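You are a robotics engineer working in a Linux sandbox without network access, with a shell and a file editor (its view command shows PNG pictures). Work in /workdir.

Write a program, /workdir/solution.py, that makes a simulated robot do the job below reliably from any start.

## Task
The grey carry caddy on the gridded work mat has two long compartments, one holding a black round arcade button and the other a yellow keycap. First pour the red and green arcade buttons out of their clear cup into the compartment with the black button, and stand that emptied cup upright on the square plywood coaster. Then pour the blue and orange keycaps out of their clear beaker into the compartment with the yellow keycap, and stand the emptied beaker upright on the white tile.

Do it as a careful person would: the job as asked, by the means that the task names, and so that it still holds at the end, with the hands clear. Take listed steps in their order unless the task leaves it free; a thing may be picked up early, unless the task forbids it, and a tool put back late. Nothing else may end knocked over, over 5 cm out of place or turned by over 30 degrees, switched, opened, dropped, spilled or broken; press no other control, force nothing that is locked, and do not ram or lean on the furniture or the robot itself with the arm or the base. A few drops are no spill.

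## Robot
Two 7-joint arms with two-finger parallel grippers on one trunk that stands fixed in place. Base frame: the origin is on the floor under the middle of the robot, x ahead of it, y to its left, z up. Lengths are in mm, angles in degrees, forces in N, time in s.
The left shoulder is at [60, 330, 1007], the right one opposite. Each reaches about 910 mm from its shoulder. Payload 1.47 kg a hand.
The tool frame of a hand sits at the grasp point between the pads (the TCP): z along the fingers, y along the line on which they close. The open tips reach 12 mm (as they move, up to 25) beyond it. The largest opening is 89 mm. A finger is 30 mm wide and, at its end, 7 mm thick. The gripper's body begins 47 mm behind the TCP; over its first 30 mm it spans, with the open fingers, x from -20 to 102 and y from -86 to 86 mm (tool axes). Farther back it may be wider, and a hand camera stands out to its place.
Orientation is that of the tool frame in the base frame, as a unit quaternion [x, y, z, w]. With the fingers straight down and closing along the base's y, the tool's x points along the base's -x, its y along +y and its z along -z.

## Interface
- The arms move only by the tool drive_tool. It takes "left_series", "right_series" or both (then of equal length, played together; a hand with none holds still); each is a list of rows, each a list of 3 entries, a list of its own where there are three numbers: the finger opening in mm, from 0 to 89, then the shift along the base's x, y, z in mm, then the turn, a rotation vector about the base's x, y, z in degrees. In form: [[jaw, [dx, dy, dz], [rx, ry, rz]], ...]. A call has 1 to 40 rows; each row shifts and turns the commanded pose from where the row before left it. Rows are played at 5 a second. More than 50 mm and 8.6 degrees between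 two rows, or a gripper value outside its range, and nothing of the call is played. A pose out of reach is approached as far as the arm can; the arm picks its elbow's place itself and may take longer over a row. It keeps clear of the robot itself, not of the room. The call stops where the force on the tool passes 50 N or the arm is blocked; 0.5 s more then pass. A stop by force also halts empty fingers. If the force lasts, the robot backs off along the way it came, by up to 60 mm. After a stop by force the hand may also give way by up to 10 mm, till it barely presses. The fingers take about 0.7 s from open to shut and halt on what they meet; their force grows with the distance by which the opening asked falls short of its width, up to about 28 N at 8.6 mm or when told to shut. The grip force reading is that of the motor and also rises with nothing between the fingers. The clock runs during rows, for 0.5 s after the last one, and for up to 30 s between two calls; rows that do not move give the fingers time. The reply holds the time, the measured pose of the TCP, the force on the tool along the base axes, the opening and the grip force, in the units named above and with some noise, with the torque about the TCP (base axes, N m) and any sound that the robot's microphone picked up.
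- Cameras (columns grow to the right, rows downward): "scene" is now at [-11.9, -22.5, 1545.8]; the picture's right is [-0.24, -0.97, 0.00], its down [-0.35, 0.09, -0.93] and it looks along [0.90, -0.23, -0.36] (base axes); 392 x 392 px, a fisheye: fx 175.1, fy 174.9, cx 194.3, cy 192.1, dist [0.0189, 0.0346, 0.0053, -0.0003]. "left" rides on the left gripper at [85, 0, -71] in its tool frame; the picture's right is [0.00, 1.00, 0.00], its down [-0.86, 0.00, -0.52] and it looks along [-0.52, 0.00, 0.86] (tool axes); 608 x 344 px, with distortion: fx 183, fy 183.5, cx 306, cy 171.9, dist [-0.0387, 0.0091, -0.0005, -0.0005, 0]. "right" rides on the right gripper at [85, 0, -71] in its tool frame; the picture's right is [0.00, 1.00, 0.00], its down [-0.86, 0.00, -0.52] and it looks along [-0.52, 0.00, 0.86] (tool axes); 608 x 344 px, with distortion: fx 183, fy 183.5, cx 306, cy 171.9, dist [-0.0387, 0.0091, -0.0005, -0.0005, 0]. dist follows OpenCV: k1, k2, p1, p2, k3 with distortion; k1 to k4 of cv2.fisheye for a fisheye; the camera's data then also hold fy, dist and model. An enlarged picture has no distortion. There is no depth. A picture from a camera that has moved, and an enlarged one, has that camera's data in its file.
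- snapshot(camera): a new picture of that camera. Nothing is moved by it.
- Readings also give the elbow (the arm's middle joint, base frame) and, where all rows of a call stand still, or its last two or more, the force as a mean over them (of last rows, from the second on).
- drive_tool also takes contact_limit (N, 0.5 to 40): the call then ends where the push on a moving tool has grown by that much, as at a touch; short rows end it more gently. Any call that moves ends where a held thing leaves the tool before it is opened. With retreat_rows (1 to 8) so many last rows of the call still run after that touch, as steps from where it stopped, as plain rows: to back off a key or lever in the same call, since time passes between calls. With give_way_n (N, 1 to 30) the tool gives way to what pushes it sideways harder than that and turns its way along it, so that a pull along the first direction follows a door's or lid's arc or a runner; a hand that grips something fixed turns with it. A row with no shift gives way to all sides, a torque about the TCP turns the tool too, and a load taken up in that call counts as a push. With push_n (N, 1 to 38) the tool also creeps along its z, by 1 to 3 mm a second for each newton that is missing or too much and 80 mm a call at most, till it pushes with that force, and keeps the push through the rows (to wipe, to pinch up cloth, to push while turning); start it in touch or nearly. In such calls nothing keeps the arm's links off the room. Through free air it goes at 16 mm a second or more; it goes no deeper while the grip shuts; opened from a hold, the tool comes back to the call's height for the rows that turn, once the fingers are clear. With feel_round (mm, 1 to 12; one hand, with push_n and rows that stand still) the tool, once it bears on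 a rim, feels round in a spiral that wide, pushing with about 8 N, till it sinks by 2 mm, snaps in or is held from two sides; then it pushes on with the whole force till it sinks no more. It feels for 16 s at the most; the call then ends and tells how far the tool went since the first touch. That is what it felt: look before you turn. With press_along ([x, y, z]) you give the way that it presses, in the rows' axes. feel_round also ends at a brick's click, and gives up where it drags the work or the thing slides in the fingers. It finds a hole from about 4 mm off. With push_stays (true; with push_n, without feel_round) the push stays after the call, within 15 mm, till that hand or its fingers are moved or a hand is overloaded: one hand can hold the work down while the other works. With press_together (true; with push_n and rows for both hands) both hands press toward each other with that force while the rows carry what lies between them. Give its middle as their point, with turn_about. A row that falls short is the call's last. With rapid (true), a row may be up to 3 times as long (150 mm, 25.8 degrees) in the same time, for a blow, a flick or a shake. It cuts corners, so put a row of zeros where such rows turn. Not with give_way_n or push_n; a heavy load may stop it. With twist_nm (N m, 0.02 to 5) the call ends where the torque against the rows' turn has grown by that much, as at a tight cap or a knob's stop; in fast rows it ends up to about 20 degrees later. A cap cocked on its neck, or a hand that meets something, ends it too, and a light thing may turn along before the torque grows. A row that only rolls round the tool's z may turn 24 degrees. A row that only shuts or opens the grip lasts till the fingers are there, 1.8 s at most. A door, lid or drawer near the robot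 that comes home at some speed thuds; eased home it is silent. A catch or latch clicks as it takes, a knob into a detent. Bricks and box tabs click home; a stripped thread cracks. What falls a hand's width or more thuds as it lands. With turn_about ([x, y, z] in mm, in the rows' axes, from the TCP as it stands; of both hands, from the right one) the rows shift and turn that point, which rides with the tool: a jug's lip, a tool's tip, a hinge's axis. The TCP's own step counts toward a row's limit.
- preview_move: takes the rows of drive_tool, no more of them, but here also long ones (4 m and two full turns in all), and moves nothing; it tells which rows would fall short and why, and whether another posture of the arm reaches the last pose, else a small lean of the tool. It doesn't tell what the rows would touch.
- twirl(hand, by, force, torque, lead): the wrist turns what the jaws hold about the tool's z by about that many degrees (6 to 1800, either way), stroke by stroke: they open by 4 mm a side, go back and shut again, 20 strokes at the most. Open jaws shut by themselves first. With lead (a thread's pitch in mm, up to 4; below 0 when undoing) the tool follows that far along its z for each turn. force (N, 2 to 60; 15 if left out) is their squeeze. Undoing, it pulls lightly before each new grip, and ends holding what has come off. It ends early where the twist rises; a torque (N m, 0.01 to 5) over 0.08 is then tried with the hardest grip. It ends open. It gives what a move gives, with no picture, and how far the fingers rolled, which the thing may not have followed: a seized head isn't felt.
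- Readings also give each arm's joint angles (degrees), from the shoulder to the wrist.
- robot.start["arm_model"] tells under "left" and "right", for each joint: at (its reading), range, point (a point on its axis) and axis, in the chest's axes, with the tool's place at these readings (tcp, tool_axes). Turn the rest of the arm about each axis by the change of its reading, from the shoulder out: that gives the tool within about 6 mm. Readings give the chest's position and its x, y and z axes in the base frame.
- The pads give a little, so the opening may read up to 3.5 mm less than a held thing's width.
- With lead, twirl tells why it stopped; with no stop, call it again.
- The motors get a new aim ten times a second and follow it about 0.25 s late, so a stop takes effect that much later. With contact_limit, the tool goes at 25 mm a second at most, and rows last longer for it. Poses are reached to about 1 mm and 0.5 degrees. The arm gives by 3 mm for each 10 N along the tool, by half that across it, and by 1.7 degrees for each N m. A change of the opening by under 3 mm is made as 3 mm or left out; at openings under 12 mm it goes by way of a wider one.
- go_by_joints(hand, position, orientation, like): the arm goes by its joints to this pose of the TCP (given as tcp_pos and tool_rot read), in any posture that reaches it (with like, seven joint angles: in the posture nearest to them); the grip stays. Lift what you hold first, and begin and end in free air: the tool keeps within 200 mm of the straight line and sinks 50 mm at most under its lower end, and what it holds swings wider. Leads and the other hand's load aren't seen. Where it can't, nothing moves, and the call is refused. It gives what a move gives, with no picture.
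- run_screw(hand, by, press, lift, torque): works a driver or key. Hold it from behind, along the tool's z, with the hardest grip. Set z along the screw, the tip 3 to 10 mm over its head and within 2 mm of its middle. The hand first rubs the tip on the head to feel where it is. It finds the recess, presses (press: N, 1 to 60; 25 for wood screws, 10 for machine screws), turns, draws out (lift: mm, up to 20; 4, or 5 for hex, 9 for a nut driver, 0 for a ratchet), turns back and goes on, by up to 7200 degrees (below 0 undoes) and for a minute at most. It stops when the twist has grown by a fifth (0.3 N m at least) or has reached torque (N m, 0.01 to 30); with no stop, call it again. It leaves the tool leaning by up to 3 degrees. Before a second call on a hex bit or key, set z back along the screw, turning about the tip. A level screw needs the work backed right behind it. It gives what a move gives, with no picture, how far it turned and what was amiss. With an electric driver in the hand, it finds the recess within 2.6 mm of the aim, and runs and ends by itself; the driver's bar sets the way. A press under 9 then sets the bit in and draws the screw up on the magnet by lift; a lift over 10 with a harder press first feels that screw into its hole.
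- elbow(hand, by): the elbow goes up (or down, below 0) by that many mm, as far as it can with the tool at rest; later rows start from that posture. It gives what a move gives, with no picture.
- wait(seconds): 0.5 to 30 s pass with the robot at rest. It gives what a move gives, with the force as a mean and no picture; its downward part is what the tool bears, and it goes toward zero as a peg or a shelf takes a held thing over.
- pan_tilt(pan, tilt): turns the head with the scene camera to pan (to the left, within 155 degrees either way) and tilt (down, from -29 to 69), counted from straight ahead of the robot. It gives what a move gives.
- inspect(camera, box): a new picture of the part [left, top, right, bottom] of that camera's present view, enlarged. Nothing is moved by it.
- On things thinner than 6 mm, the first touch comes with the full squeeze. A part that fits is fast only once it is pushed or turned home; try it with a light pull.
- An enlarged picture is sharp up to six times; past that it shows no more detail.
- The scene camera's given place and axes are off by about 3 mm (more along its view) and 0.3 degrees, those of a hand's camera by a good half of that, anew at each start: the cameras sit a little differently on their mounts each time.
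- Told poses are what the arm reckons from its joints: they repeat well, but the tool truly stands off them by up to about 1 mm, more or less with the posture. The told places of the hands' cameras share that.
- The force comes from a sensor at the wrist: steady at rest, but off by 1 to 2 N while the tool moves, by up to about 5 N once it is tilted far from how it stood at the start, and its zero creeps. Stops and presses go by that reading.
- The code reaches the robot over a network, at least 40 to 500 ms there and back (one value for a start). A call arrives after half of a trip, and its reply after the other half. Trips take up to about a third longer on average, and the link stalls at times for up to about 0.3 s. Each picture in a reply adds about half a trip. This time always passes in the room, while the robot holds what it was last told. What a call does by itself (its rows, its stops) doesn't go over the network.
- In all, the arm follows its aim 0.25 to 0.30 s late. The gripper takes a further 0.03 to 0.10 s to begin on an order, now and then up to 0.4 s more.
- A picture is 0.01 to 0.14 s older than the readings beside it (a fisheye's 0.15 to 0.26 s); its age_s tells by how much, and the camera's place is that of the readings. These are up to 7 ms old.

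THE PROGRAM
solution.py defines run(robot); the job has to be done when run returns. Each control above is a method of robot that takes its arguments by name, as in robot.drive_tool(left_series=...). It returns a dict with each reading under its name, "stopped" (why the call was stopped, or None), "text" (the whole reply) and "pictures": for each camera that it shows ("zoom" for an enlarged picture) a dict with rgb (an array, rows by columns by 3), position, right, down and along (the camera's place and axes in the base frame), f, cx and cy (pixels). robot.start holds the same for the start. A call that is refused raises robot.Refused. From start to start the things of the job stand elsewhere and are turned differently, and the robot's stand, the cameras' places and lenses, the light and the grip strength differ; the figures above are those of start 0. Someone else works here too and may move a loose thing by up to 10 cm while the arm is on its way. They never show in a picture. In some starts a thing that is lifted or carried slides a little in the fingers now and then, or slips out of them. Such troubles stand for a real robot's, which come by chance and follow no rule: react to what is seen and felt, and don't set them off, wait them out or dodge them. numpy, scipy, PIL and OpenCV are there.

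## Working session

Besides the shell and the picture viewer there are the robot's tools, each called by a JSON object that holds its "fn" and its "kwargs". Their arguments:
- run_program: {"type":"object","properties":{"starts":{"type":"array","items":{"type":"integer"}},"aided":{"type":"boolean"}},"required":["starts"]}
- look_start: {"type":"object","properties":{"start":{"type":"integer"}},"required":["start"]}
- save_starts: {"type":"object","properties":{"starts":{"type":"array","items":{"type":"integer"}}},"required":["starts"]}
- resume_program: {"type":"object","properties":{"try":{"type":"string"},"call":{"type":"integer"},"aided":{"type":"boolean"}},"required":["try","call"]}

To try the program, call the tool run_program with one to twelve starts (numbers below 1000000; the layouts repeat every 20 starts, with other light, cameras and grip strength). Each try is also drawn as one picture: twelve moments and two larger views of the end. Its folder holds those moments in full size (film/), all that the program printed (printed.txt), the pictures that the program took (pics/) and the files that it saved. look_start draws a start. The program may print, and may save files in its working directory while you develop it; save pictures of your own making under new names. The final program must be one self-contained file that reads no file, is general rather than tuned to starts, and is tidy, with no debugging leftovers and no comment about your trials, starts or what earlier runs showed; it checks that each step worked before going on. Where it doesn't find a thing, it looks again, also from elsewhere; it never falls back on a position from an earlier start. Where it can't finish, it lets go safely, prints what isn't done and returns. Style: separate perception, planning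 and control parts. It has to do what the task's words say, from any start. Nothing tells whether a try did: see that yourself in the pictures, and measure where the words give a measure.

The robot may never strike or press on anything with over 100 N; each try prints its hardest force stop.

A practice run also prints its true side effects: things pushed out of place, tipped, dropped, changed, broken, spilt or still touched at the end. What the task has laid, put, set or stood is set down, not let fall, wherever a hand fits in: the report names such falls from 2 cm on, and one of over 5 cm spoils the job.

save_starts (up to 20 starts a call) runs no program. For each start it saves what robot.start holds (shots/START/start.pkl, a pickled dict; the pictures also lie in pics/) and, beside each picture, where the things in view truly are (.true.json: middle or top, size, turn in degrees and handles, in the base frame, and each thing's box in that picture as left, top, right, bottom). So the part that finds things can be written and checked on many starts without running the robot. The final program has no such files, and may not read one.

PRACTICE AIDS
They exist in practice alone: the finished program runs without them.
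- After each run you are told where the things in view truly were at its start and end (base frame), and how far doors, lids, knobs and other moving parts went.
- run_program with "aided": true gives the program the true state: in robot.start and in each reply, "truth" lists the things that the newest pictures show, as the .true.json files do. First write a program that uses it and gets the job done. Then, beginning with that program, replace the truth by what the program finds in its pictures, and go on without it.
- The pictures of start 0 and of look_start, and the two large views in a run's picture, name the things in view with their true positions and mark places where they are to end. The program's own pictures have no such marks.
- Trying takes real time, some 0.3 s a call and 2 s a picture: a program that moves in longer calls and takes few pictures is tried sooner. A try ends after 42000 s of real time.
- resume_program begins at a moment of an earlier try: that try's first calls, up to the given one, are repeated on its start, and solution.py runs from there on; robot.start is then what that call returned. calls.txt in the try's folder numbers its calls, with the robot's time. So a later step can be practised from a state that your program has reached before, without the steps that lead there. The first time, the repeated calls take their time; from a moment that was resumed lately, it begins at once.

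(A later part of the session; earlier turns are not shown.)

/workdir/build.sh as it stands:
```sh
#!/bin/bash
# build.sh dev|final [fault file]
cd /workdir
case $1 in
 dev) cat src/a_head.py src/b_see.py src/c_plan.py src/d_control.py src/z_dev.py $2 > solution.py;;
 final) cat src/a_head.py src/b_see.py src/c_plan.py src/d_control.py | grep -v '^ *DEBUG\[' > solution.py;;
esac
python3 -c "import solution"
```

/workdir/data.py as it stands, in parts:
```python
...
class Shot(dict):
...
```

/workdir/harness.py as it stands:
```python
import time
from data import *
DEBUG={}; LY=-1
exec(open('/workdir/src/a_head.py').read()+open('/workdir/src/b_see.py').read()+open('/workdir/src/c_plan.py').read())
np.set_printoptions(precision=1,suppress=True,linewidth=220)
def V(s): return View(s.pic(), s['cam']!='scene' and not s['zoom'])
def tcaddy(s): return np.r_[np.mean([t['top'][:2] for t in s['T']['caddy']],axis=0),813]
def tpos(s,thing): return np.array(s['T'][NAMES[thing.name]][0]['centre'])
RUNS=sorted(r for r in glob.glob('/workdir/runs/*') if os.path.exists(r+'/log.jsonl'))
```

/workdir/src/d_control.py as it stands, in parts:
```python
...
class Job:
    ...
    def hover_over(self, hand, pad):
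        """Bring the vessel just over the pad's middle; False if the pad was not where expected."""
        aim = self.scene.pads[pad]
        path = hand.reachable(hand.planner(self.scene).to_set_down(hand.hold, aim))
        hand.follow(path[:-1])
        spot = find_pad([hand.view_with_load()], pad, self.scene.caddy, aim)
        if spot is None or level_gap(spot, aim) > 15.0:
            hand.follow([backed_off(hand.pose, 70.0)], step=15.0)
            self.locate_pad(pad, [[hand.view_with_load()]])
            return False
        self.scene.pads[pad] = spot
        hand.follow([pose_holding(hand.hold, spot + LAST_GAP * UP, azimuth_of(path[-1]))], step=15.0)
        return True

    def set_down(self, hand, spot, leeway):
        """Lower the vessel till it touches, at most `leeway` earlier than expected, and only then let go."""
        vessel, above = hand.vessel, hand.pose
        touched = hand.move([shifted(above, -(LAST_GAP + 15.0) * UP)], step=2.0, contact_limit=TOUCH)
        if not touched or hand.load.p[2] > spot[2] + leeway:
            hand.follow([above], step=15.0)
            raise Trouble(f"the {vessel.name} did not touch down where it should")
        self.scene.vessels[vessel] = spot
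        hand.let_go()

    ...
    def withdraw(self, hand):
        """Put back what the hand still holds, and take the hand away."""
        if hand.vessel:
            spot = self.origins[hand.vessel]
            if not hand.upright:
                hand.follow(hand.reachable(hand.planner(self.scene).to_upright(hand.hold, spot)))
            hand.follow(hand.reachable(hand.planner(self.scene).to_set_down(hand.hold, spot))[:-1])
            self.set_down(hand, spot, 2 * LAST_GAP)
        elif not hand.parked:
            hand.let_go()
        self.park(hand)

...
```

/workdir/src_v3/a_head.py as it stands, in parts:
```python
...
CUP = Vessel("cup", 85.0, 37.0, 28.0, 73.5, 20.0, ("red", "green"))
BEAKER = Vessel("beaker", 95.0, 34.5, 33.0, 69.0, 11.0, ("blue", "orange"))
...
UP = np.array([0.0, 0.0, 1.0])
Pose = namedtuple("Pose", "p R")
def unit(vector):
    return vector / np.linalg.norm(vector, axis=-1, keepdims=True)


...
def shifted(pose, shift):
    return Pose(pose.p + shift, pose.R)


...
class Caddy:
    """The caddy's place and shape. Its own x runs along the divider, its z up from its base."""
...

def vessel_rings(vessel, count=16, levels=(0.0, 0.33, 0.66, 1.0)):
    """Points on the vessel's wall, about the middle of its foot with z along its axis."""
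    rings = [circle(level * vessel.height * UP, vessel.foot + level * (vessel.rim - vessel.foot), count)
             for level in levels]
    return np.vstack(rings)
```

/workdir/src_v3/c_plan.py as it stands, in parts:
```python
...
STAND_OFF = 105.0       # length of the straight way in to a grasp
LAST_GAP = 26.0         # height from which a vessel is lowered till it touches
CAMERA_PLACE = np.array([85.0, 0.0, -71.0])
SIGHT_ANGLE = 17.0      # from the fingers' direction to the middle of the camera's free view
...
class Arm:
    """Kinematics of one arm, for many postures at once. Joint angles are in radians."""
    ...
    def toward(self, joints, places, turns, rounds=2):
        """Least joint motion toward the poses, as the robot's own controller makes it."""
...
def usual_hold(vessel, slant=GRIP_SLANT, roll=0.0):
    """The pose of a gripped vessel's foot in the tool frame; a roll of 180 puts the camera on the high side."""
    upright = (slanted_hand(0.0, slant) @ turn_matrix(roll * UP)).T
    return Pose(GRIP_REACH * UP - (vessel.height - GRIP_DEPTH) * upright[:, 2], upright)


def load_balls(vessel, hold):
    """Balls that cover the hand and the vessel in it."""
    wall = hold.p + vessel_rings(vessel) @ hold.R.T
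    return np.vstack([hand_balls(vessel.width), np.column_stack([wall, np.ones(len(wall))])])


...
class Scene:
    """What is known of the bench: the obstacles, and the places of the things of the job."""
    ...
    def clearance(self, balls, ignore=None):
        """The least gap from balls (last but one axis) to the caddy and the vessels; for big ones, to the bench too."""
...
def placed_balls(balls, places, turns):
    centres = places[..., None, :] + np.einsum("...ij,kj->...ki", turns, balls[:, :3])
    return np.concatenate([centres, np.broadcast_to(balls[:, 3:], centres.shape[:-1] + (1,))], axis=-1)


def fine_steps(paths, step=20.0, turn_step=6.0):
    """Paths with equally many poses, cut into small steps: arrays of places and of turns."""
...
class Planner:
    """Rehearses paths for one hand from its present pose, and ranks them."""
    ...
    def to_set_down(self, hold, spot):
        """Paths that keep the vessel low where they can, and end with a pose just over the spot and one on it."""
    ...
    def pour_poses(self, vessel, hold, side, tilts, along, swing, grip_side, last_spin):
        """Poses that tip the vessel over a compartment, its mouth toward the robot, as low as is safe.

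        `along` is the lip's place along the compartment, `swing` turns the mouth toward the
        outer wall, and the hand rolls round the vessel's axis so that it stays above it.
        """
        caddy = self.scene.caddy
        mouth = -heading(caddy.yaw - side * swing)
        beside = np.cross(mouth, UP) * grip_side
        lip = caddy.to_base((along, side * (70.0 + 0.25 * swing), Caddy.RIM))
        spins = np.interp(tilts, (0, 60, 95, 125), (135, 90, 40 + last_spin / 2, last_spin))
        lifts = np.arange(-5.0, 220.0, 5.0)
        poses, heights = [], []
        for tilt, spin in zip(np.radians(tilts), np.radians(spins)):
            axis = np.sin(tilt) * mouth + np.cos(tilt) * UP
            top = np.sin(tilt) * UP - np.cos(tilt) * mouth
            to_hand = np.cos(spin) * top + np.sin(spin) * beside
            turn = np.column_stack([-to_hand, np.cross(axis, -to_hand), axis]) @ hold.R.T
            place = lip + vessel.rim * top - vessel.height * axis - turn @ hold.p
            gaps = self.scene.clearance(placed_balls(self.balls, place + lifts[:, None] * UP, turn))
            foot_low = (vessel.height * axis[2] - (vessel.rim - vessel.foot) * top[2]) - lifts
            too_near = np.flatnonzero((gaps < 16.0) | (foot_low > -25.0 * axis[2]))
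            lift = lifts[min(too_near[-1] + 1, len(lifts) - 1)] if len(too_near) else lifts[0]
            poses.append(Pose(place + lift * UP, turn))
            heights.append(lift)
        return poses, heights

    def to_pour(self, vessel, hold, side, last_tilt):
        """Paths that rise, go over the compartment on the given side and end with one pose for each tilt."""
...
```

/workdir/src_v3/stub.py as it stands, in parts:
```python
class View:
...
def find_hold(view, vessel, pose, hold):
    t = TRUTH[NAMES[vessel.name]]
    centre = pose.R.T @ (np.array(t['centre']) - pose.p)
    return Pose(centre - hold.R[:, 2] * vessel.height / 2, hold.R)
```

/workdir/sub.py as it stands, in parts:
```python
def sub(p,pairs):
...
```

View /workdir/view/a.png

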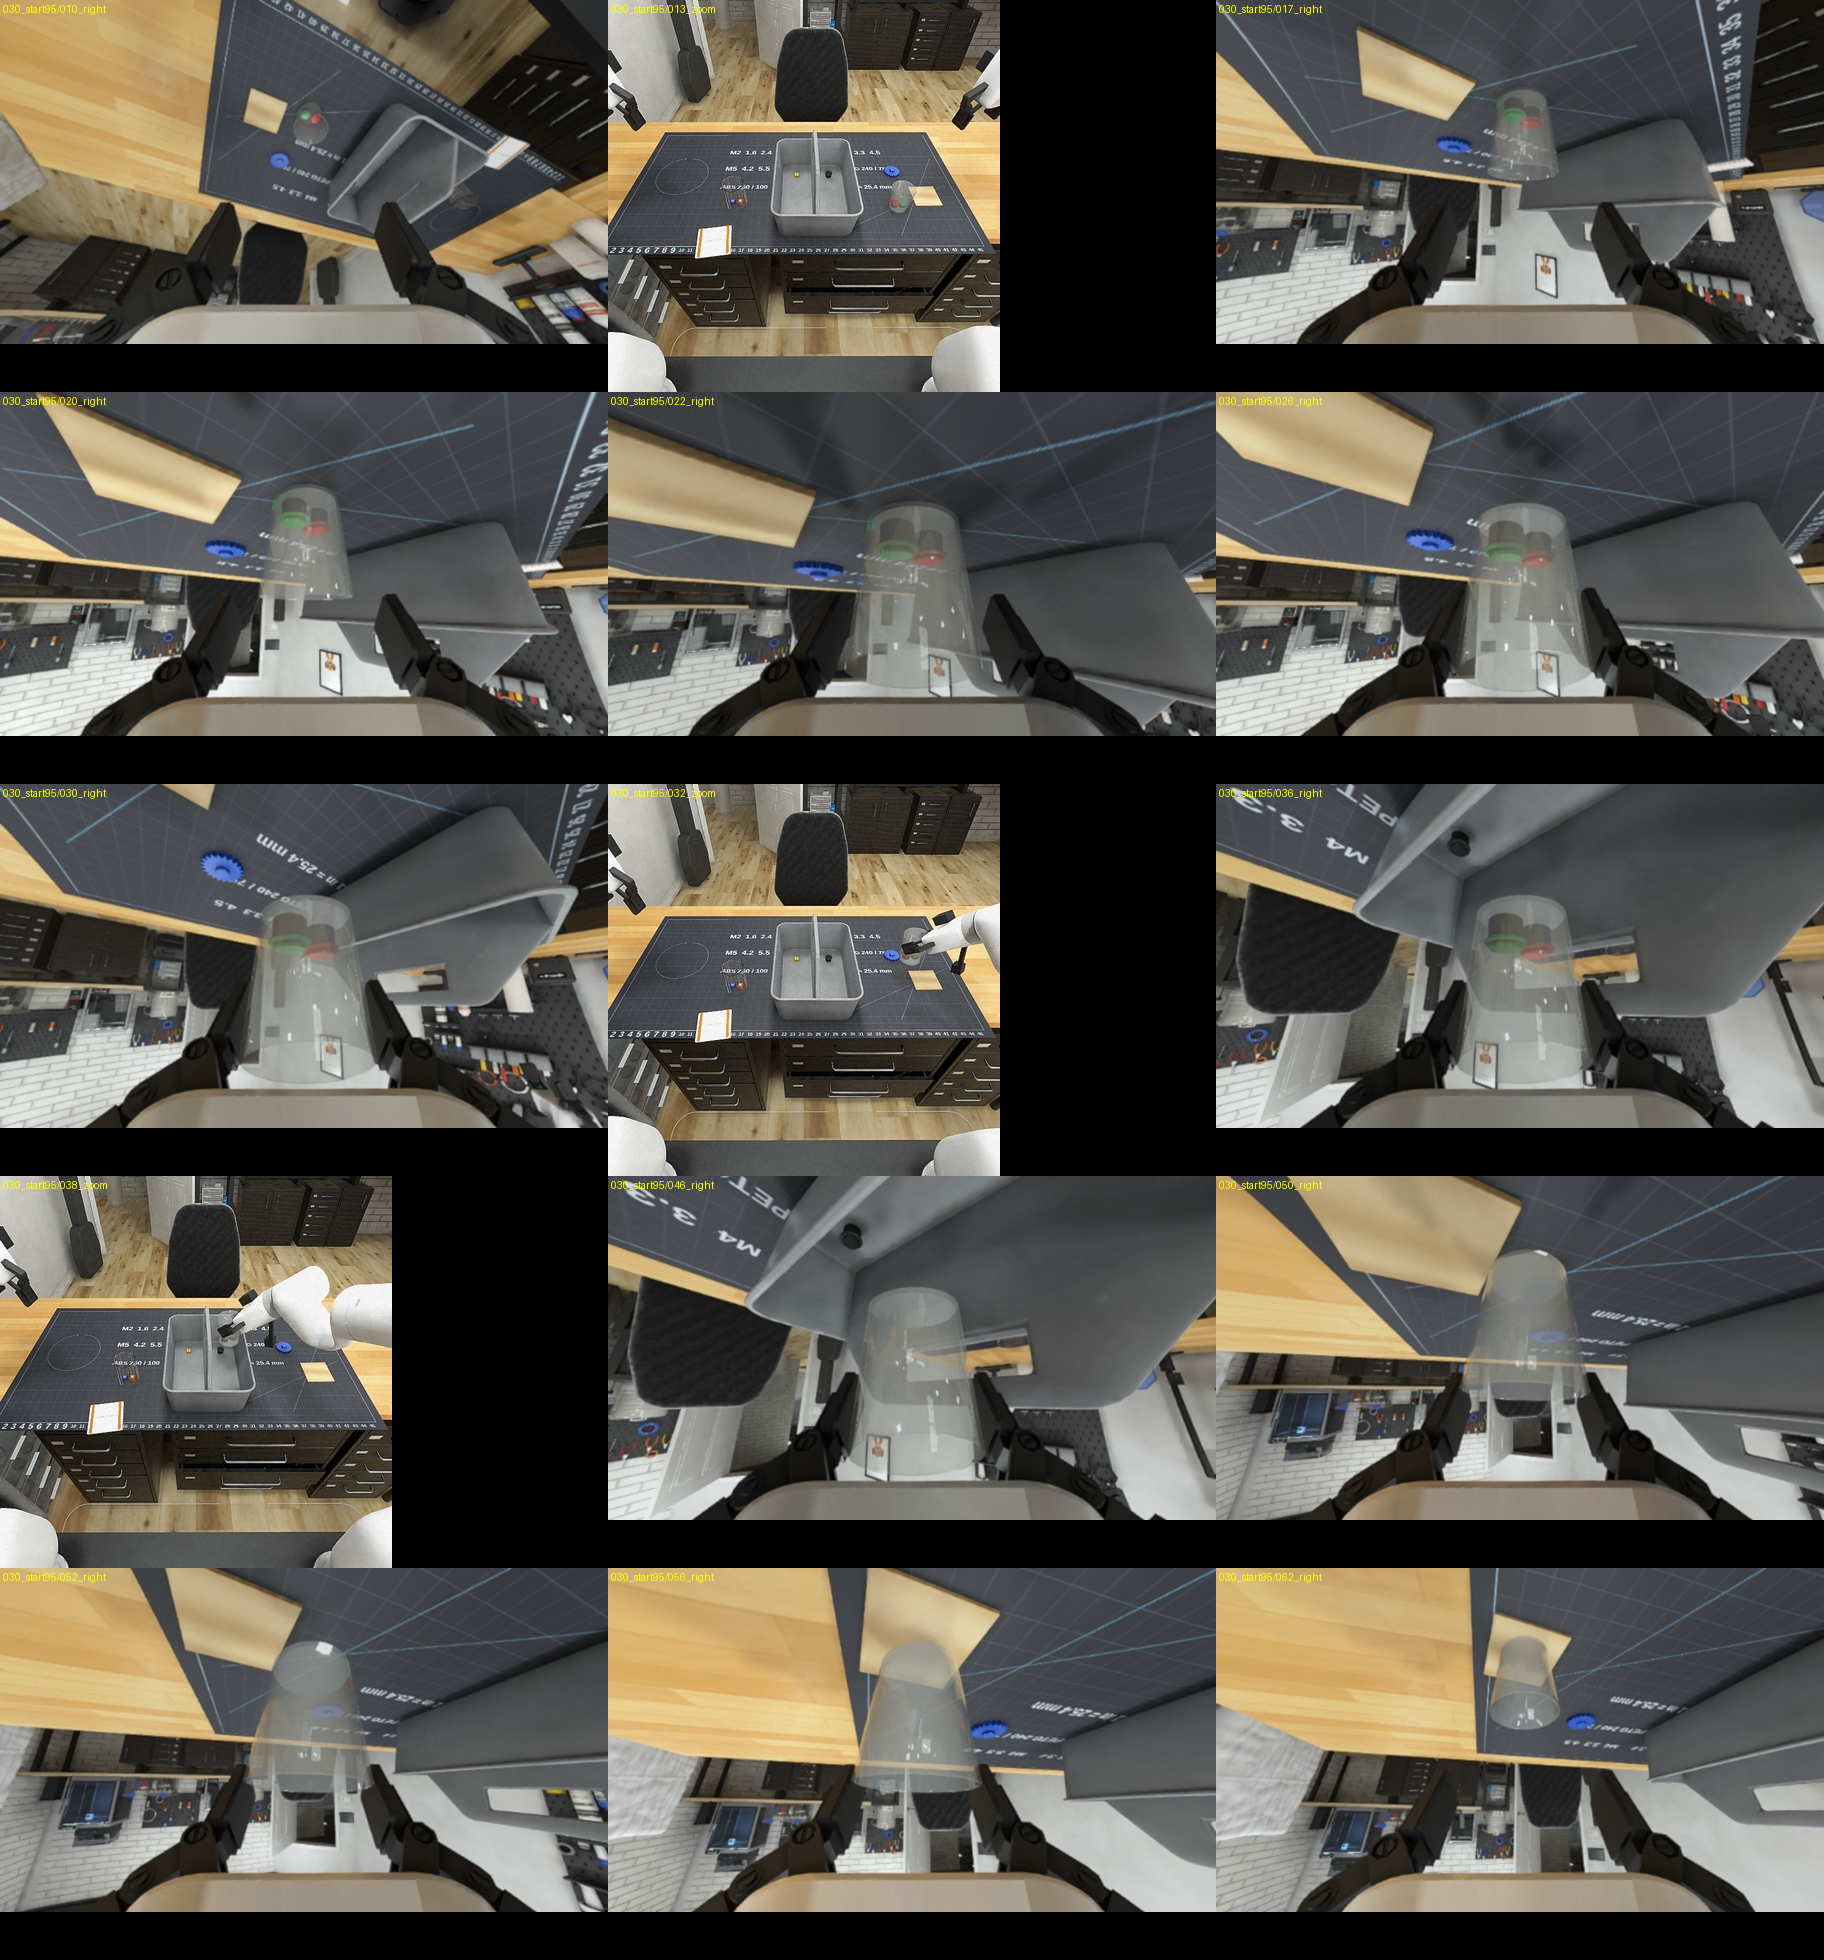

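```bash
cd /workdir && cat > /tmp/m95.py <<'E'
import sys; sys.path.insert(0,'/workdir')
from harness import *
def load(n):
    p='/workdir/runs/030_start95/pics/'+n
    return Shot(path=p).pic()
hold=usual_hold(CUP)
for n in ['026_right','036_right','046_right','050_right','052_right','056_right']:
    pic=load(n); v=View(pic,True)
    # camera axes in tool frame
    C=np.column_stack([[0,1,0],unit(np.array([-0.86,0,-0.52])),unit(np.array([-0.52,0,0.86]))])
    R=v.axes@C.T; R=Rotation.from_matrix(R).as_matrix(); p=v.eye-R@CAMERA_PLACE
    hand=Pose(p,R); hold=find_hold(v,CUP,hand,hold)
    print(n,'tcp',p,'foot',p+R@hold.p,'axis',(R@hold.R[:,2]*100).round(),'depth',round(85+hold.p@hold.R[:,2],1),DEBUG)
E
python /tmp/m95.py; sed -n '/def to_set_down/,/def pour_poses/p' src/c_plan.py; python - <<'E'
import json,glob
# all measured slides in logged runs
import numpy as np
for r in sorted(glob.glob('/workdir/runs/*/log.jsonl')):
    L=[json.loads(l) for l in open(r)]
    H=[(d['what'][0],d['n'],d['debug'].get('change')) for d in L if d.get('fn')=='find_hold' and d['debug'].get('change') is not None]
    big=[h for h in H if np.hypot(h[2][0],h[2][2])>8]
    if big: print(r[14:-10],[(h[0][0],h[1],[round(x) for x in h[2]]) for h in big][:5])
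E
```

```text
026_right tcp [ 578.5 -332.2  918.5] foot [ 581.3 -328.2  852.8] axis [ -2.  -2. 100.] depth 19.2 {'score': 0.42, 'change': array([ 2.,  1.,  0., -2.])}
036_right tcp [ 626.4 -118.8 1022.6] foot [ 628.  -117.   957.6] axis [  1.   2. 100.] depth 20.1 {'score': 0.38, 'change': array([1., 0., 0., 0.])}
046_right tcp [ 627.4 -118.9 1022.2] foot [ 628.9 -116.7  957.2] axis [  1.   1. 100.] depth 20.0 {'score': 0.43, 'change': array([ 1. ,  0. ,  0. , -0.5])}
050_right tcp [ 622.4 -437.4  911.5] foot [ 628.5 -431.4  820.6] axis [ -5.  -2. 100.] depth -6.3 {'score': 0.32, 'change': array([19. ,  3. , 19. , -2.5])}
052_right tcp [ 575.6 -453.4  959.1] foot [ 586.9 -447.2  865.8] axis [-13.  -5.  99.] depth -9.2 {'score': 0.34, 'change': array([21. ,  2. , 21. , -7.5])}
056_right tcp [ 616.1 -508.5  939.6] foot [ 617.6 -506.4  844.6] axis [ -2.  -0. 100.] depth -10.0 {'score': 0.43, 'change': array([21. ,  2. , 22. , -8.5])}
    def to_set_down(self, hold, spot):
        """Paths that keep the vessel low where they can, and end with a pose just over the spot and one on it."""
        stands = [pose_holding(hold, spot, self.arm.azimuth(spot, offset)) for offset in HAND_OFFSETS]
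        released = np.array([min(self.scene.clearance(placed_balls(hand_balls(OPEN), *backed_off(stand, way)))
                                 for way in (0.0, 35.0, 70.0)) for stand in stands])
        costs = 0.15 * np.arange(len(stands)) + 0.02 * np.maximum(24.0 - released, 0.0) ** 2
        return self.routes([shifted(stand, LAST_GAP * UP) for stand in stands], costs, [[stand] for stand in stands],
                           descents=(0.3, 0.45, 0.6, 0.8, 1.0))

    def pour_poses(self, vessel, hold, side, tilts, along, swing, grip_side, last_spin):
009_start21 [('c', 42, [-10, 1, -6, 2]), ('c', 45, [-10, 1, -6, 2]), ('c', 47, [-11, 1, -5, 2])]
010_start29 [('c', 28, [-9, 0, 3, 7]), ('c', 36, [-15, 0, -5, 6]), ('c', 39, [-15, 0, -6, 8]), ('c', 41, [-15, 0, -6, 8])]
010_start31 [('c', 36, [-1, 1, -8, 2])]
010_start33 [('c', 36, [-10, -1, -12, 1]), ('c', 39, [-10, 0, -12, 1]), ('c', 41, [-15, 0, -10, 4])]
011_start35 [('c', 49, [-9, 1, -8, 12]), ('c', 56, [-10, 1, 0, 20])]
012_start43 [('c', 53, [-9, 0, -8, 4]), ('c', 56, [-8, 1, -8, 4]), ('c', 61, [-7, 0, -12, 7]), ('c', 70, [-7, 0, -11, 8]), ('c', 73, [-9, 0, -7, 4])]
012_start47 [('c', 70, [-9, 0, -1, 4]), ('c', 73, [-8, -1, -2, 5]), ('c', 75, [-9, -2, 0, 4])]
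013_start52 [('b', 70, [24, 0, 26, 0]), ('b', 73, [24, 0, 28, 1])]
014_start52 [('c', 36, [-6, 1, -11, 0]), ('c', 39, [-10, 0, -7, -2])]
014_start53 [('c', 69, [-8, -1, 1, 2])]
015_start12 [('c', 28, [-8, 1, -8, 3]), ('c', 34, [-8, 1, -8, 4]), ('c', 39, [-9, 2, -7, 4]), ('c', 47, [-16, 1, -9, -4]), ('c', 50, [-16, 0, -10, -2])]
015_start5 [('c', 21, [17, 0, 12, 0]), ('b', 95, [13, 1, 15, 0])]
017_start59 [('c', 39, [-9, -1, 1, 7])]
018_start1 [('c', 58, [-1, 1, -8, 1]), ('c', 64, [-1, 1, -8, 1]), ('c', 77, [-4, 1, -9, 0]), ('c', 80, [-10, 0, -7, -1]), ('b', 103, [18, -3, 10, -5])]
018_start8 [('c', 69, [3, -1, -8, 2])]
019_start14 [('b', 50, [20, -2, 21, 0])]
029_start102 [('c', 59, [-8, 0, -1, 4])]
029_start14 [('c', 36, [-8, -1, -1, 2])]
029_start52 [('b', 78, [5, 2, -7, -3]), ('b', 81, [7, 1, -6, -4])]
029_start59 [('c', 36, [-8, -3, 4, 3]), ('c', 39, [-8, -2, 2, 4])]
```

```bash
cd /workdir && cat > rehearse.py <<'E'
import sys,pickle; sys.path.insert(0,'/workdir')
from harness import *
seen=set()
for r in sorted(glob.glob('/workdir/runs/*/log.jsonl'),reverse=True):
    st=int(r.split('start')[1].split('/')[0])
    if st%20 in seen: continue
    L=[json.loads(l) for l in open(r)]
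    if any('recover' in ' '.join(d['stack']) for d in L) or len(L)<110: continue
    seen.add(st%20)
    start=pickle.load(open(f'/workdir/shots/{st%20}/start.pkl','rb'))
    sc=Scene(); state={}; out=[]; done=set()
    for d in L:
        state.update({k:v for k,v in d.items() if k.startswith(('left_','right_'))})
        if d['call']=='see' and d['result'] is not None:
            if d['fn']=='find_table': sc.table=d['result']
            if d['fn']=='find_caddy': sc.caddy=Caddy(d['result'][:3],d['result'][3])
            if d['fn']=='find_pad': sc.pads[d['what'][0]]=np.array(d['result'])
        if d['call']=='preview_move':
            stack=' '.join(d['stack']); side='left' if 'left_series' in d['args'] else 'right'
            if 'bring_over' not in stack or side in done: continue
            done.add(side)
            ves,pad=(CUP,'coaster') if side=='right' else (BEAKER,'tile')
            pose=Pose(np.array(state[side+'_tcp_pos']),Rotation.from_quat(state[side+'_tool_rot']).as_matrix())
            arm=Arm(start,side); hold=usual_hold(ves); balls=load_balls(ves,hold)
            slid=load_balls(ves,Pose(hold.p-35*hold.R[:,2],hold.R))
            def gap(first,path,b):
                P,T=fine_steps([[first]+path],5.0); return sc.clearance(placed_balls(b,P,T)).min()
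            pl=Planner(arm,sc,pose,state[side+'_joint angles'],balls)
            path=pl.to_pour(ves,hold,-1 if side=='right' else 1,125)[0]
            J=pl.joints[None]; P,T=fine_steps([[pose]+path[:3]])
            for k in range(P.shape[1]): J=arm.toward(J,P[:,k],T[:,k])[0]
            back=Planner(arm,sc,path[2],np.degrees(J[0]),balls).to_set_down(hold,sc.pads[pad])[0]
            lips=[(q.p+q.R@(hold.p+ves.height*hold.R[:,2]))[2]-sc.table for q in path[2:]]
            out.append(f"{ves.name[0]} in {gap(pose,path[:3],slid):4.0f} tip {gap(path[2],path[3:],slid):4.0f} out {gap(path[2],back[:-1],balls):3.0f}/{gap(path[2],back[:-1],slid):4.0f} mouth {np.array(lips).round().astype(int)}")
    print(f'{st:4d}',' | '.join(out))
E
python rehearse.py
```

```text
  74 c in   -1 tip   16 out  19/  -1 mouth [228 232 200 189 180 173 163] | b in   -1 tip   16 out  20/  -1 mouth [238 240 208 187 177 170 161]
  62 c in   -1 tip   16 out  20/  -1 mouth [228 232 200 189 180 173 163] | b in   -1 tip   16 out  21/  -1 mouth [238 240 208 187 177 170 161]
  59 c in   -1 tip   16 out  20/  -1 mouth [228 232 200 189 180 173 163] | b in   -1 tip   16 out  21/  -1 mouth [238 240 208 187 177 170 161]
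  53 c in   -1 tip   16 out  20/  -1 mouth [228 232 200 189 180 173 163] | b in   -1 tip   10 out  22/  -1 mouth [238 240 263 227 187 180 171]
  52 c in   -1 tip   16 out  20/  -1 mouth [228 232 200 189 180 173 163] | b in   -1 tip   10 out  22/  -1 mouth [238 240 263 227 187 180 171]
  26 c in   -1 tip   16 out  20/  -1 mouth [228 232 200 194 190 183 173] | b in   -1 tip   10 out  22/  -1 mouth [238 240 263 227 187 180 171]
   9 c in   -1 tip   16 out  20/  -1 mouth [228 232 200 194 190 183 173] | b in   -1 tip   10 out  22/  -1 mouth [238 240 263 227 187 180 171]Traceback (most recent call last):
  File "/workdir/rehearse.py", line 19, in <module>
    stack=' '.join(d['stack']); side='left' if 'left_series' in d['args'] else 'right'
                                                                ~^^^^^^^^
KeyError: 'args'
```

```bash
cd /workdir && grep -n "vessel_rings\|LAST_GAP" src/[a-d]_*.py && sed -i "s/if d\['call'\]=='preview_move':/if d['call']=='preview_move' and 'args' in d:/" rehearse.py && python - <<'E'
from sub import sub
sub('a_head.py',[("def vessel_rings(vessel, count=16, levels=(0.0, 0.33, 0.66, 1.0)):","def vessel_rings(vessel, count, levels):")])
sub('c_plan.py',[
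("LAST_GAP = 26.0         # height from which a vessel is lowered till it touches\n",
 "CARRY_GAP = 44.0        # height of a carried vessel over a pad or a rim: more than it can slide in the fingers\n"),
('''    """Balls that cover the hand and the vessel in it."""
    wall = hold.p + vessel_rings(vessel) @ hold.R.T
''','''    """Balls that cover the hand and the vessel in it, with some room under its foot for sliding."""
    wall = hold.p + vessel_rings(vessel, 16, (-0.22, 0.0, 0.33, 0.66, 1.0)) @ hold.R.T
'''),
("shifted(stand, LAST_GAP * UP) for stand in stands], costs, [[stand] for stand in stands],","shifted(stand, CARRY_GAP * UP) for stand in stands], costs, [[stand] for stand in stands],"),
("(foot_low > -25.0 * axis[2])","(foot_low > -CARRY_GAP * axis[2])"),
])
sub('d_control.py',[
("spot + LAST_GAP * UP","spot + CARRY_GAP * UP"),
("-(LAST_GAP + 15.0) * UP","-(CARRY_GAP + 15.0) * UP"),
("self.set_down(hand, spot, 2 * LAST_GAP)","self.set_down(hand, spot, CARRY_GAP + 10.0)"),
])
E
grep -n "LAST_GAP" src/*.py; python rehearse.py
```

```text
src/a_head.py:115:def vessel_rings(vessel, count=16, levels=(0.0, 0.33, 0.66, 1.0)):
src/b_see.py:379:    wall = vessel_rings(vessel, 24, (0.0, (vessel.piece_height + 8.0) / vessel.height)) * (0.85, 0.85, 1.0)
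src/c_plan.py:10:LAST_GAP = 26.0         # height from which a vessel is lowered till it touches
src/c_plan.py:86:    wall = hold.p + vessel_rings(vessel) @ hold.R.T
src/c_plan.py:271:        return self.routes([shifted(stand, LAST_GAP * UP) for stand in stands], costs, [[stand] for stand in stands],
src/d_control.py:420:        hand.follow([pose_holding(hand.hold, spot + LAST_GAP * UP, azimuth_of(path[-1]))], step=15.0)
src/d_control.py:426:        touched = hand.move([shifted(above, -(LAST_GAP + 15.0) * UP)], step=2.0, contact_limit=TOUCH)
src/d_control.py:500:            self.set_down(hand, spot, 2 * LAST_GAP)
  74 c in   -1 tip   15 out  24/  -1 mouth [248 246 210 189 180 173 163] | b in   -1 tip   16 out  23/  -1 mouth [258 255 218 187 177 170 161]
  62 c in   -1 tip   15 out  24/  -1 mouth [248 246 210 189 180 173 163] | b in   -1 tip   16 out  23/  -1 mouth [258 255 218 187 177 170 161]
  59 c in   -1 tip   15 out  24/  -1 mouth [248 246 210 189 180 173 163] | b in   -1 tip   16 out  23/  -1 mouth [258 255 218 187 177 170 161]
  53 c in   -1 tip   15 out  24/  -1 mouth [248 246 210 189 180 173 163] | b in   -1 tip   16 out  23/  -1 mouth [258 255 218 197 187 180 176]
  52 c in   -1 tip   15 out  24/  -1 mouth [248 246 210 189 180 173 163] | b in   -1 tip    8 out  23/  -1 mouth [258 255 278 247 212 180 171]
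  26 c in   -1 tip   15 out  24/  -1 mouth [248 246 210 194 190 183 173] | b in   -1 tip   13 out  23/  -1 mouth [258 255 273 242 212 180 171]
   9 c in   -1 tip   15 out  24/  -1 mouth [248 246 210 194 190 183 173] | b in   -1 tip   16 out  22/  -1 mouth [258 255 218 197 187 180 176]
   3 c in   -1 tip   15 out  24/  -1 mouth [248 246 210 194 190 183 173] | b in   -1 tip   16 out  23/  -1 mouth [258 255 218 197 187 180 176]
  11 c in   -1 tip   15 out  24/  -1 mouth [248 246 210 189 180 173 163] | b in   -1 tip   16 out  23/  -1 mouth [258 255 218 187 177 170 161]
  64 c in   -1 tip   15 out  24/  -1 mouth [248 246 210 194 190 183 173] | b in   -1 tip   16 out  23/  -1 mouth [258 255 218 197 187 180 176]
  45 c in   -1 tip   15 out  22/  -1 mouth [248 246 210 194 190 183 173] | b in   -1 tip   13 out  23/  -1 mouth [258 255 273 242 212 180 171]
  50 c in   -1 tip   15 out  24/  -1 mouth [248 246 210 189 180 173 163] | b in   -1 tip   16 out  23/  -1 mouth [258 255 218 187 177 170 161]
  48 c in   -1 tip   15 out  24/  -1 mouth [248 246 210 194 190 183 173] | b in   -1 tip   16 out  23/  -1 mouth [258 255 218 197 187 180 176]
  40 c in   -1 tip   15 out  24/  -1 mouth [248 246 210 194 190 183 173] | b in   -1 tip   16 out  23/  -1 mouth [258 255 218 187 177 170 161]
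  37 c in   -1 tip   15 out  22/  -1 mouth [248 246 210 189 180 173 163] | b in   -1 tip   16 out  23/  -1 mouth [258 255 218 187 177 170 161]
  36 c in   -1 tip   15 out  24/  -1 mouth [248 246 210 189 180 173 163] | b in   -1 tip   16 out  23/  -1 mouth [258 255 218 187 177 170 161]
  35 c in   -1 tip   15 out  24/  -1 mouth [248 246 210 189 180 173 163] | b in   -1 tip   13 out  23/  -1 mouth [258 255 273 242 212 180 171]
  27 c in   -1 tip   15 out  24/  -1 mouth [248 246 210 189 180 173 163] | b in   -1 tip   16 out  23/  -1 mouth [258 255 218 187 177 170 161]
  21 c in   -1 tip   15 out  24/  -1 mouth [248 246 210 189 180 173 163] | b in   -1 tip   13 out  23/  -1 mouth [258 255 273 242 212 180 171]
```

```bash
cd /workdir && sed -i "s/hold.p-35\*hold.R\[:,2\]/hold.p-(35-0.22*ves.height)*hold.R[:,2]/" rehearse.py && python rehearse.py | cut -c1-150 | awk '{print $1,$2,$3,$4,$5,$6,$7,$8,$9,"|",$19,$20,$21,$22,$23,$24,$25,$26}' | sort -k2 | uniq -c -f1; ./build.sh dev
```

```text
      1 37 c in 9 tip 17 out 22/ 9 | b in 9 tip 16 out 23/ 9
      1 52 c in 9 tip 17 out 24/ 9 | b in 9 tip 11 out 23/ 9
      2 21 c in 9 tip 17 out 24/ 9 | b in 9 tip 14 out 23/ 9
      7 11 c in 9 tip 17 out 24/ 9 | b in 9 tip 16 out 23/ 9
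      1 53 c in 9 tip 17 out 24/ 9 | b in 9 tip 17 out 23/ 9
      1 45 c in 9 tip 18 out 22/ 9 | b in 9 tip 14 out 23/ 9
      1 26 c in 9 tip 18 out 24/ 9 | b in 9 tip 14 out 23/ 9
      1 40 c in 9 tip 18 out 24/ 9 | b in 9 tip 16 out 23/ 9
      1 9 c in 9 tip 18 out 24/ 9 | b in 9 tip 17 out 22/ 9
      3 3 c in 9 tip 18 out 24/ 9 | b in 9 tip 17 out 23/ 9
```

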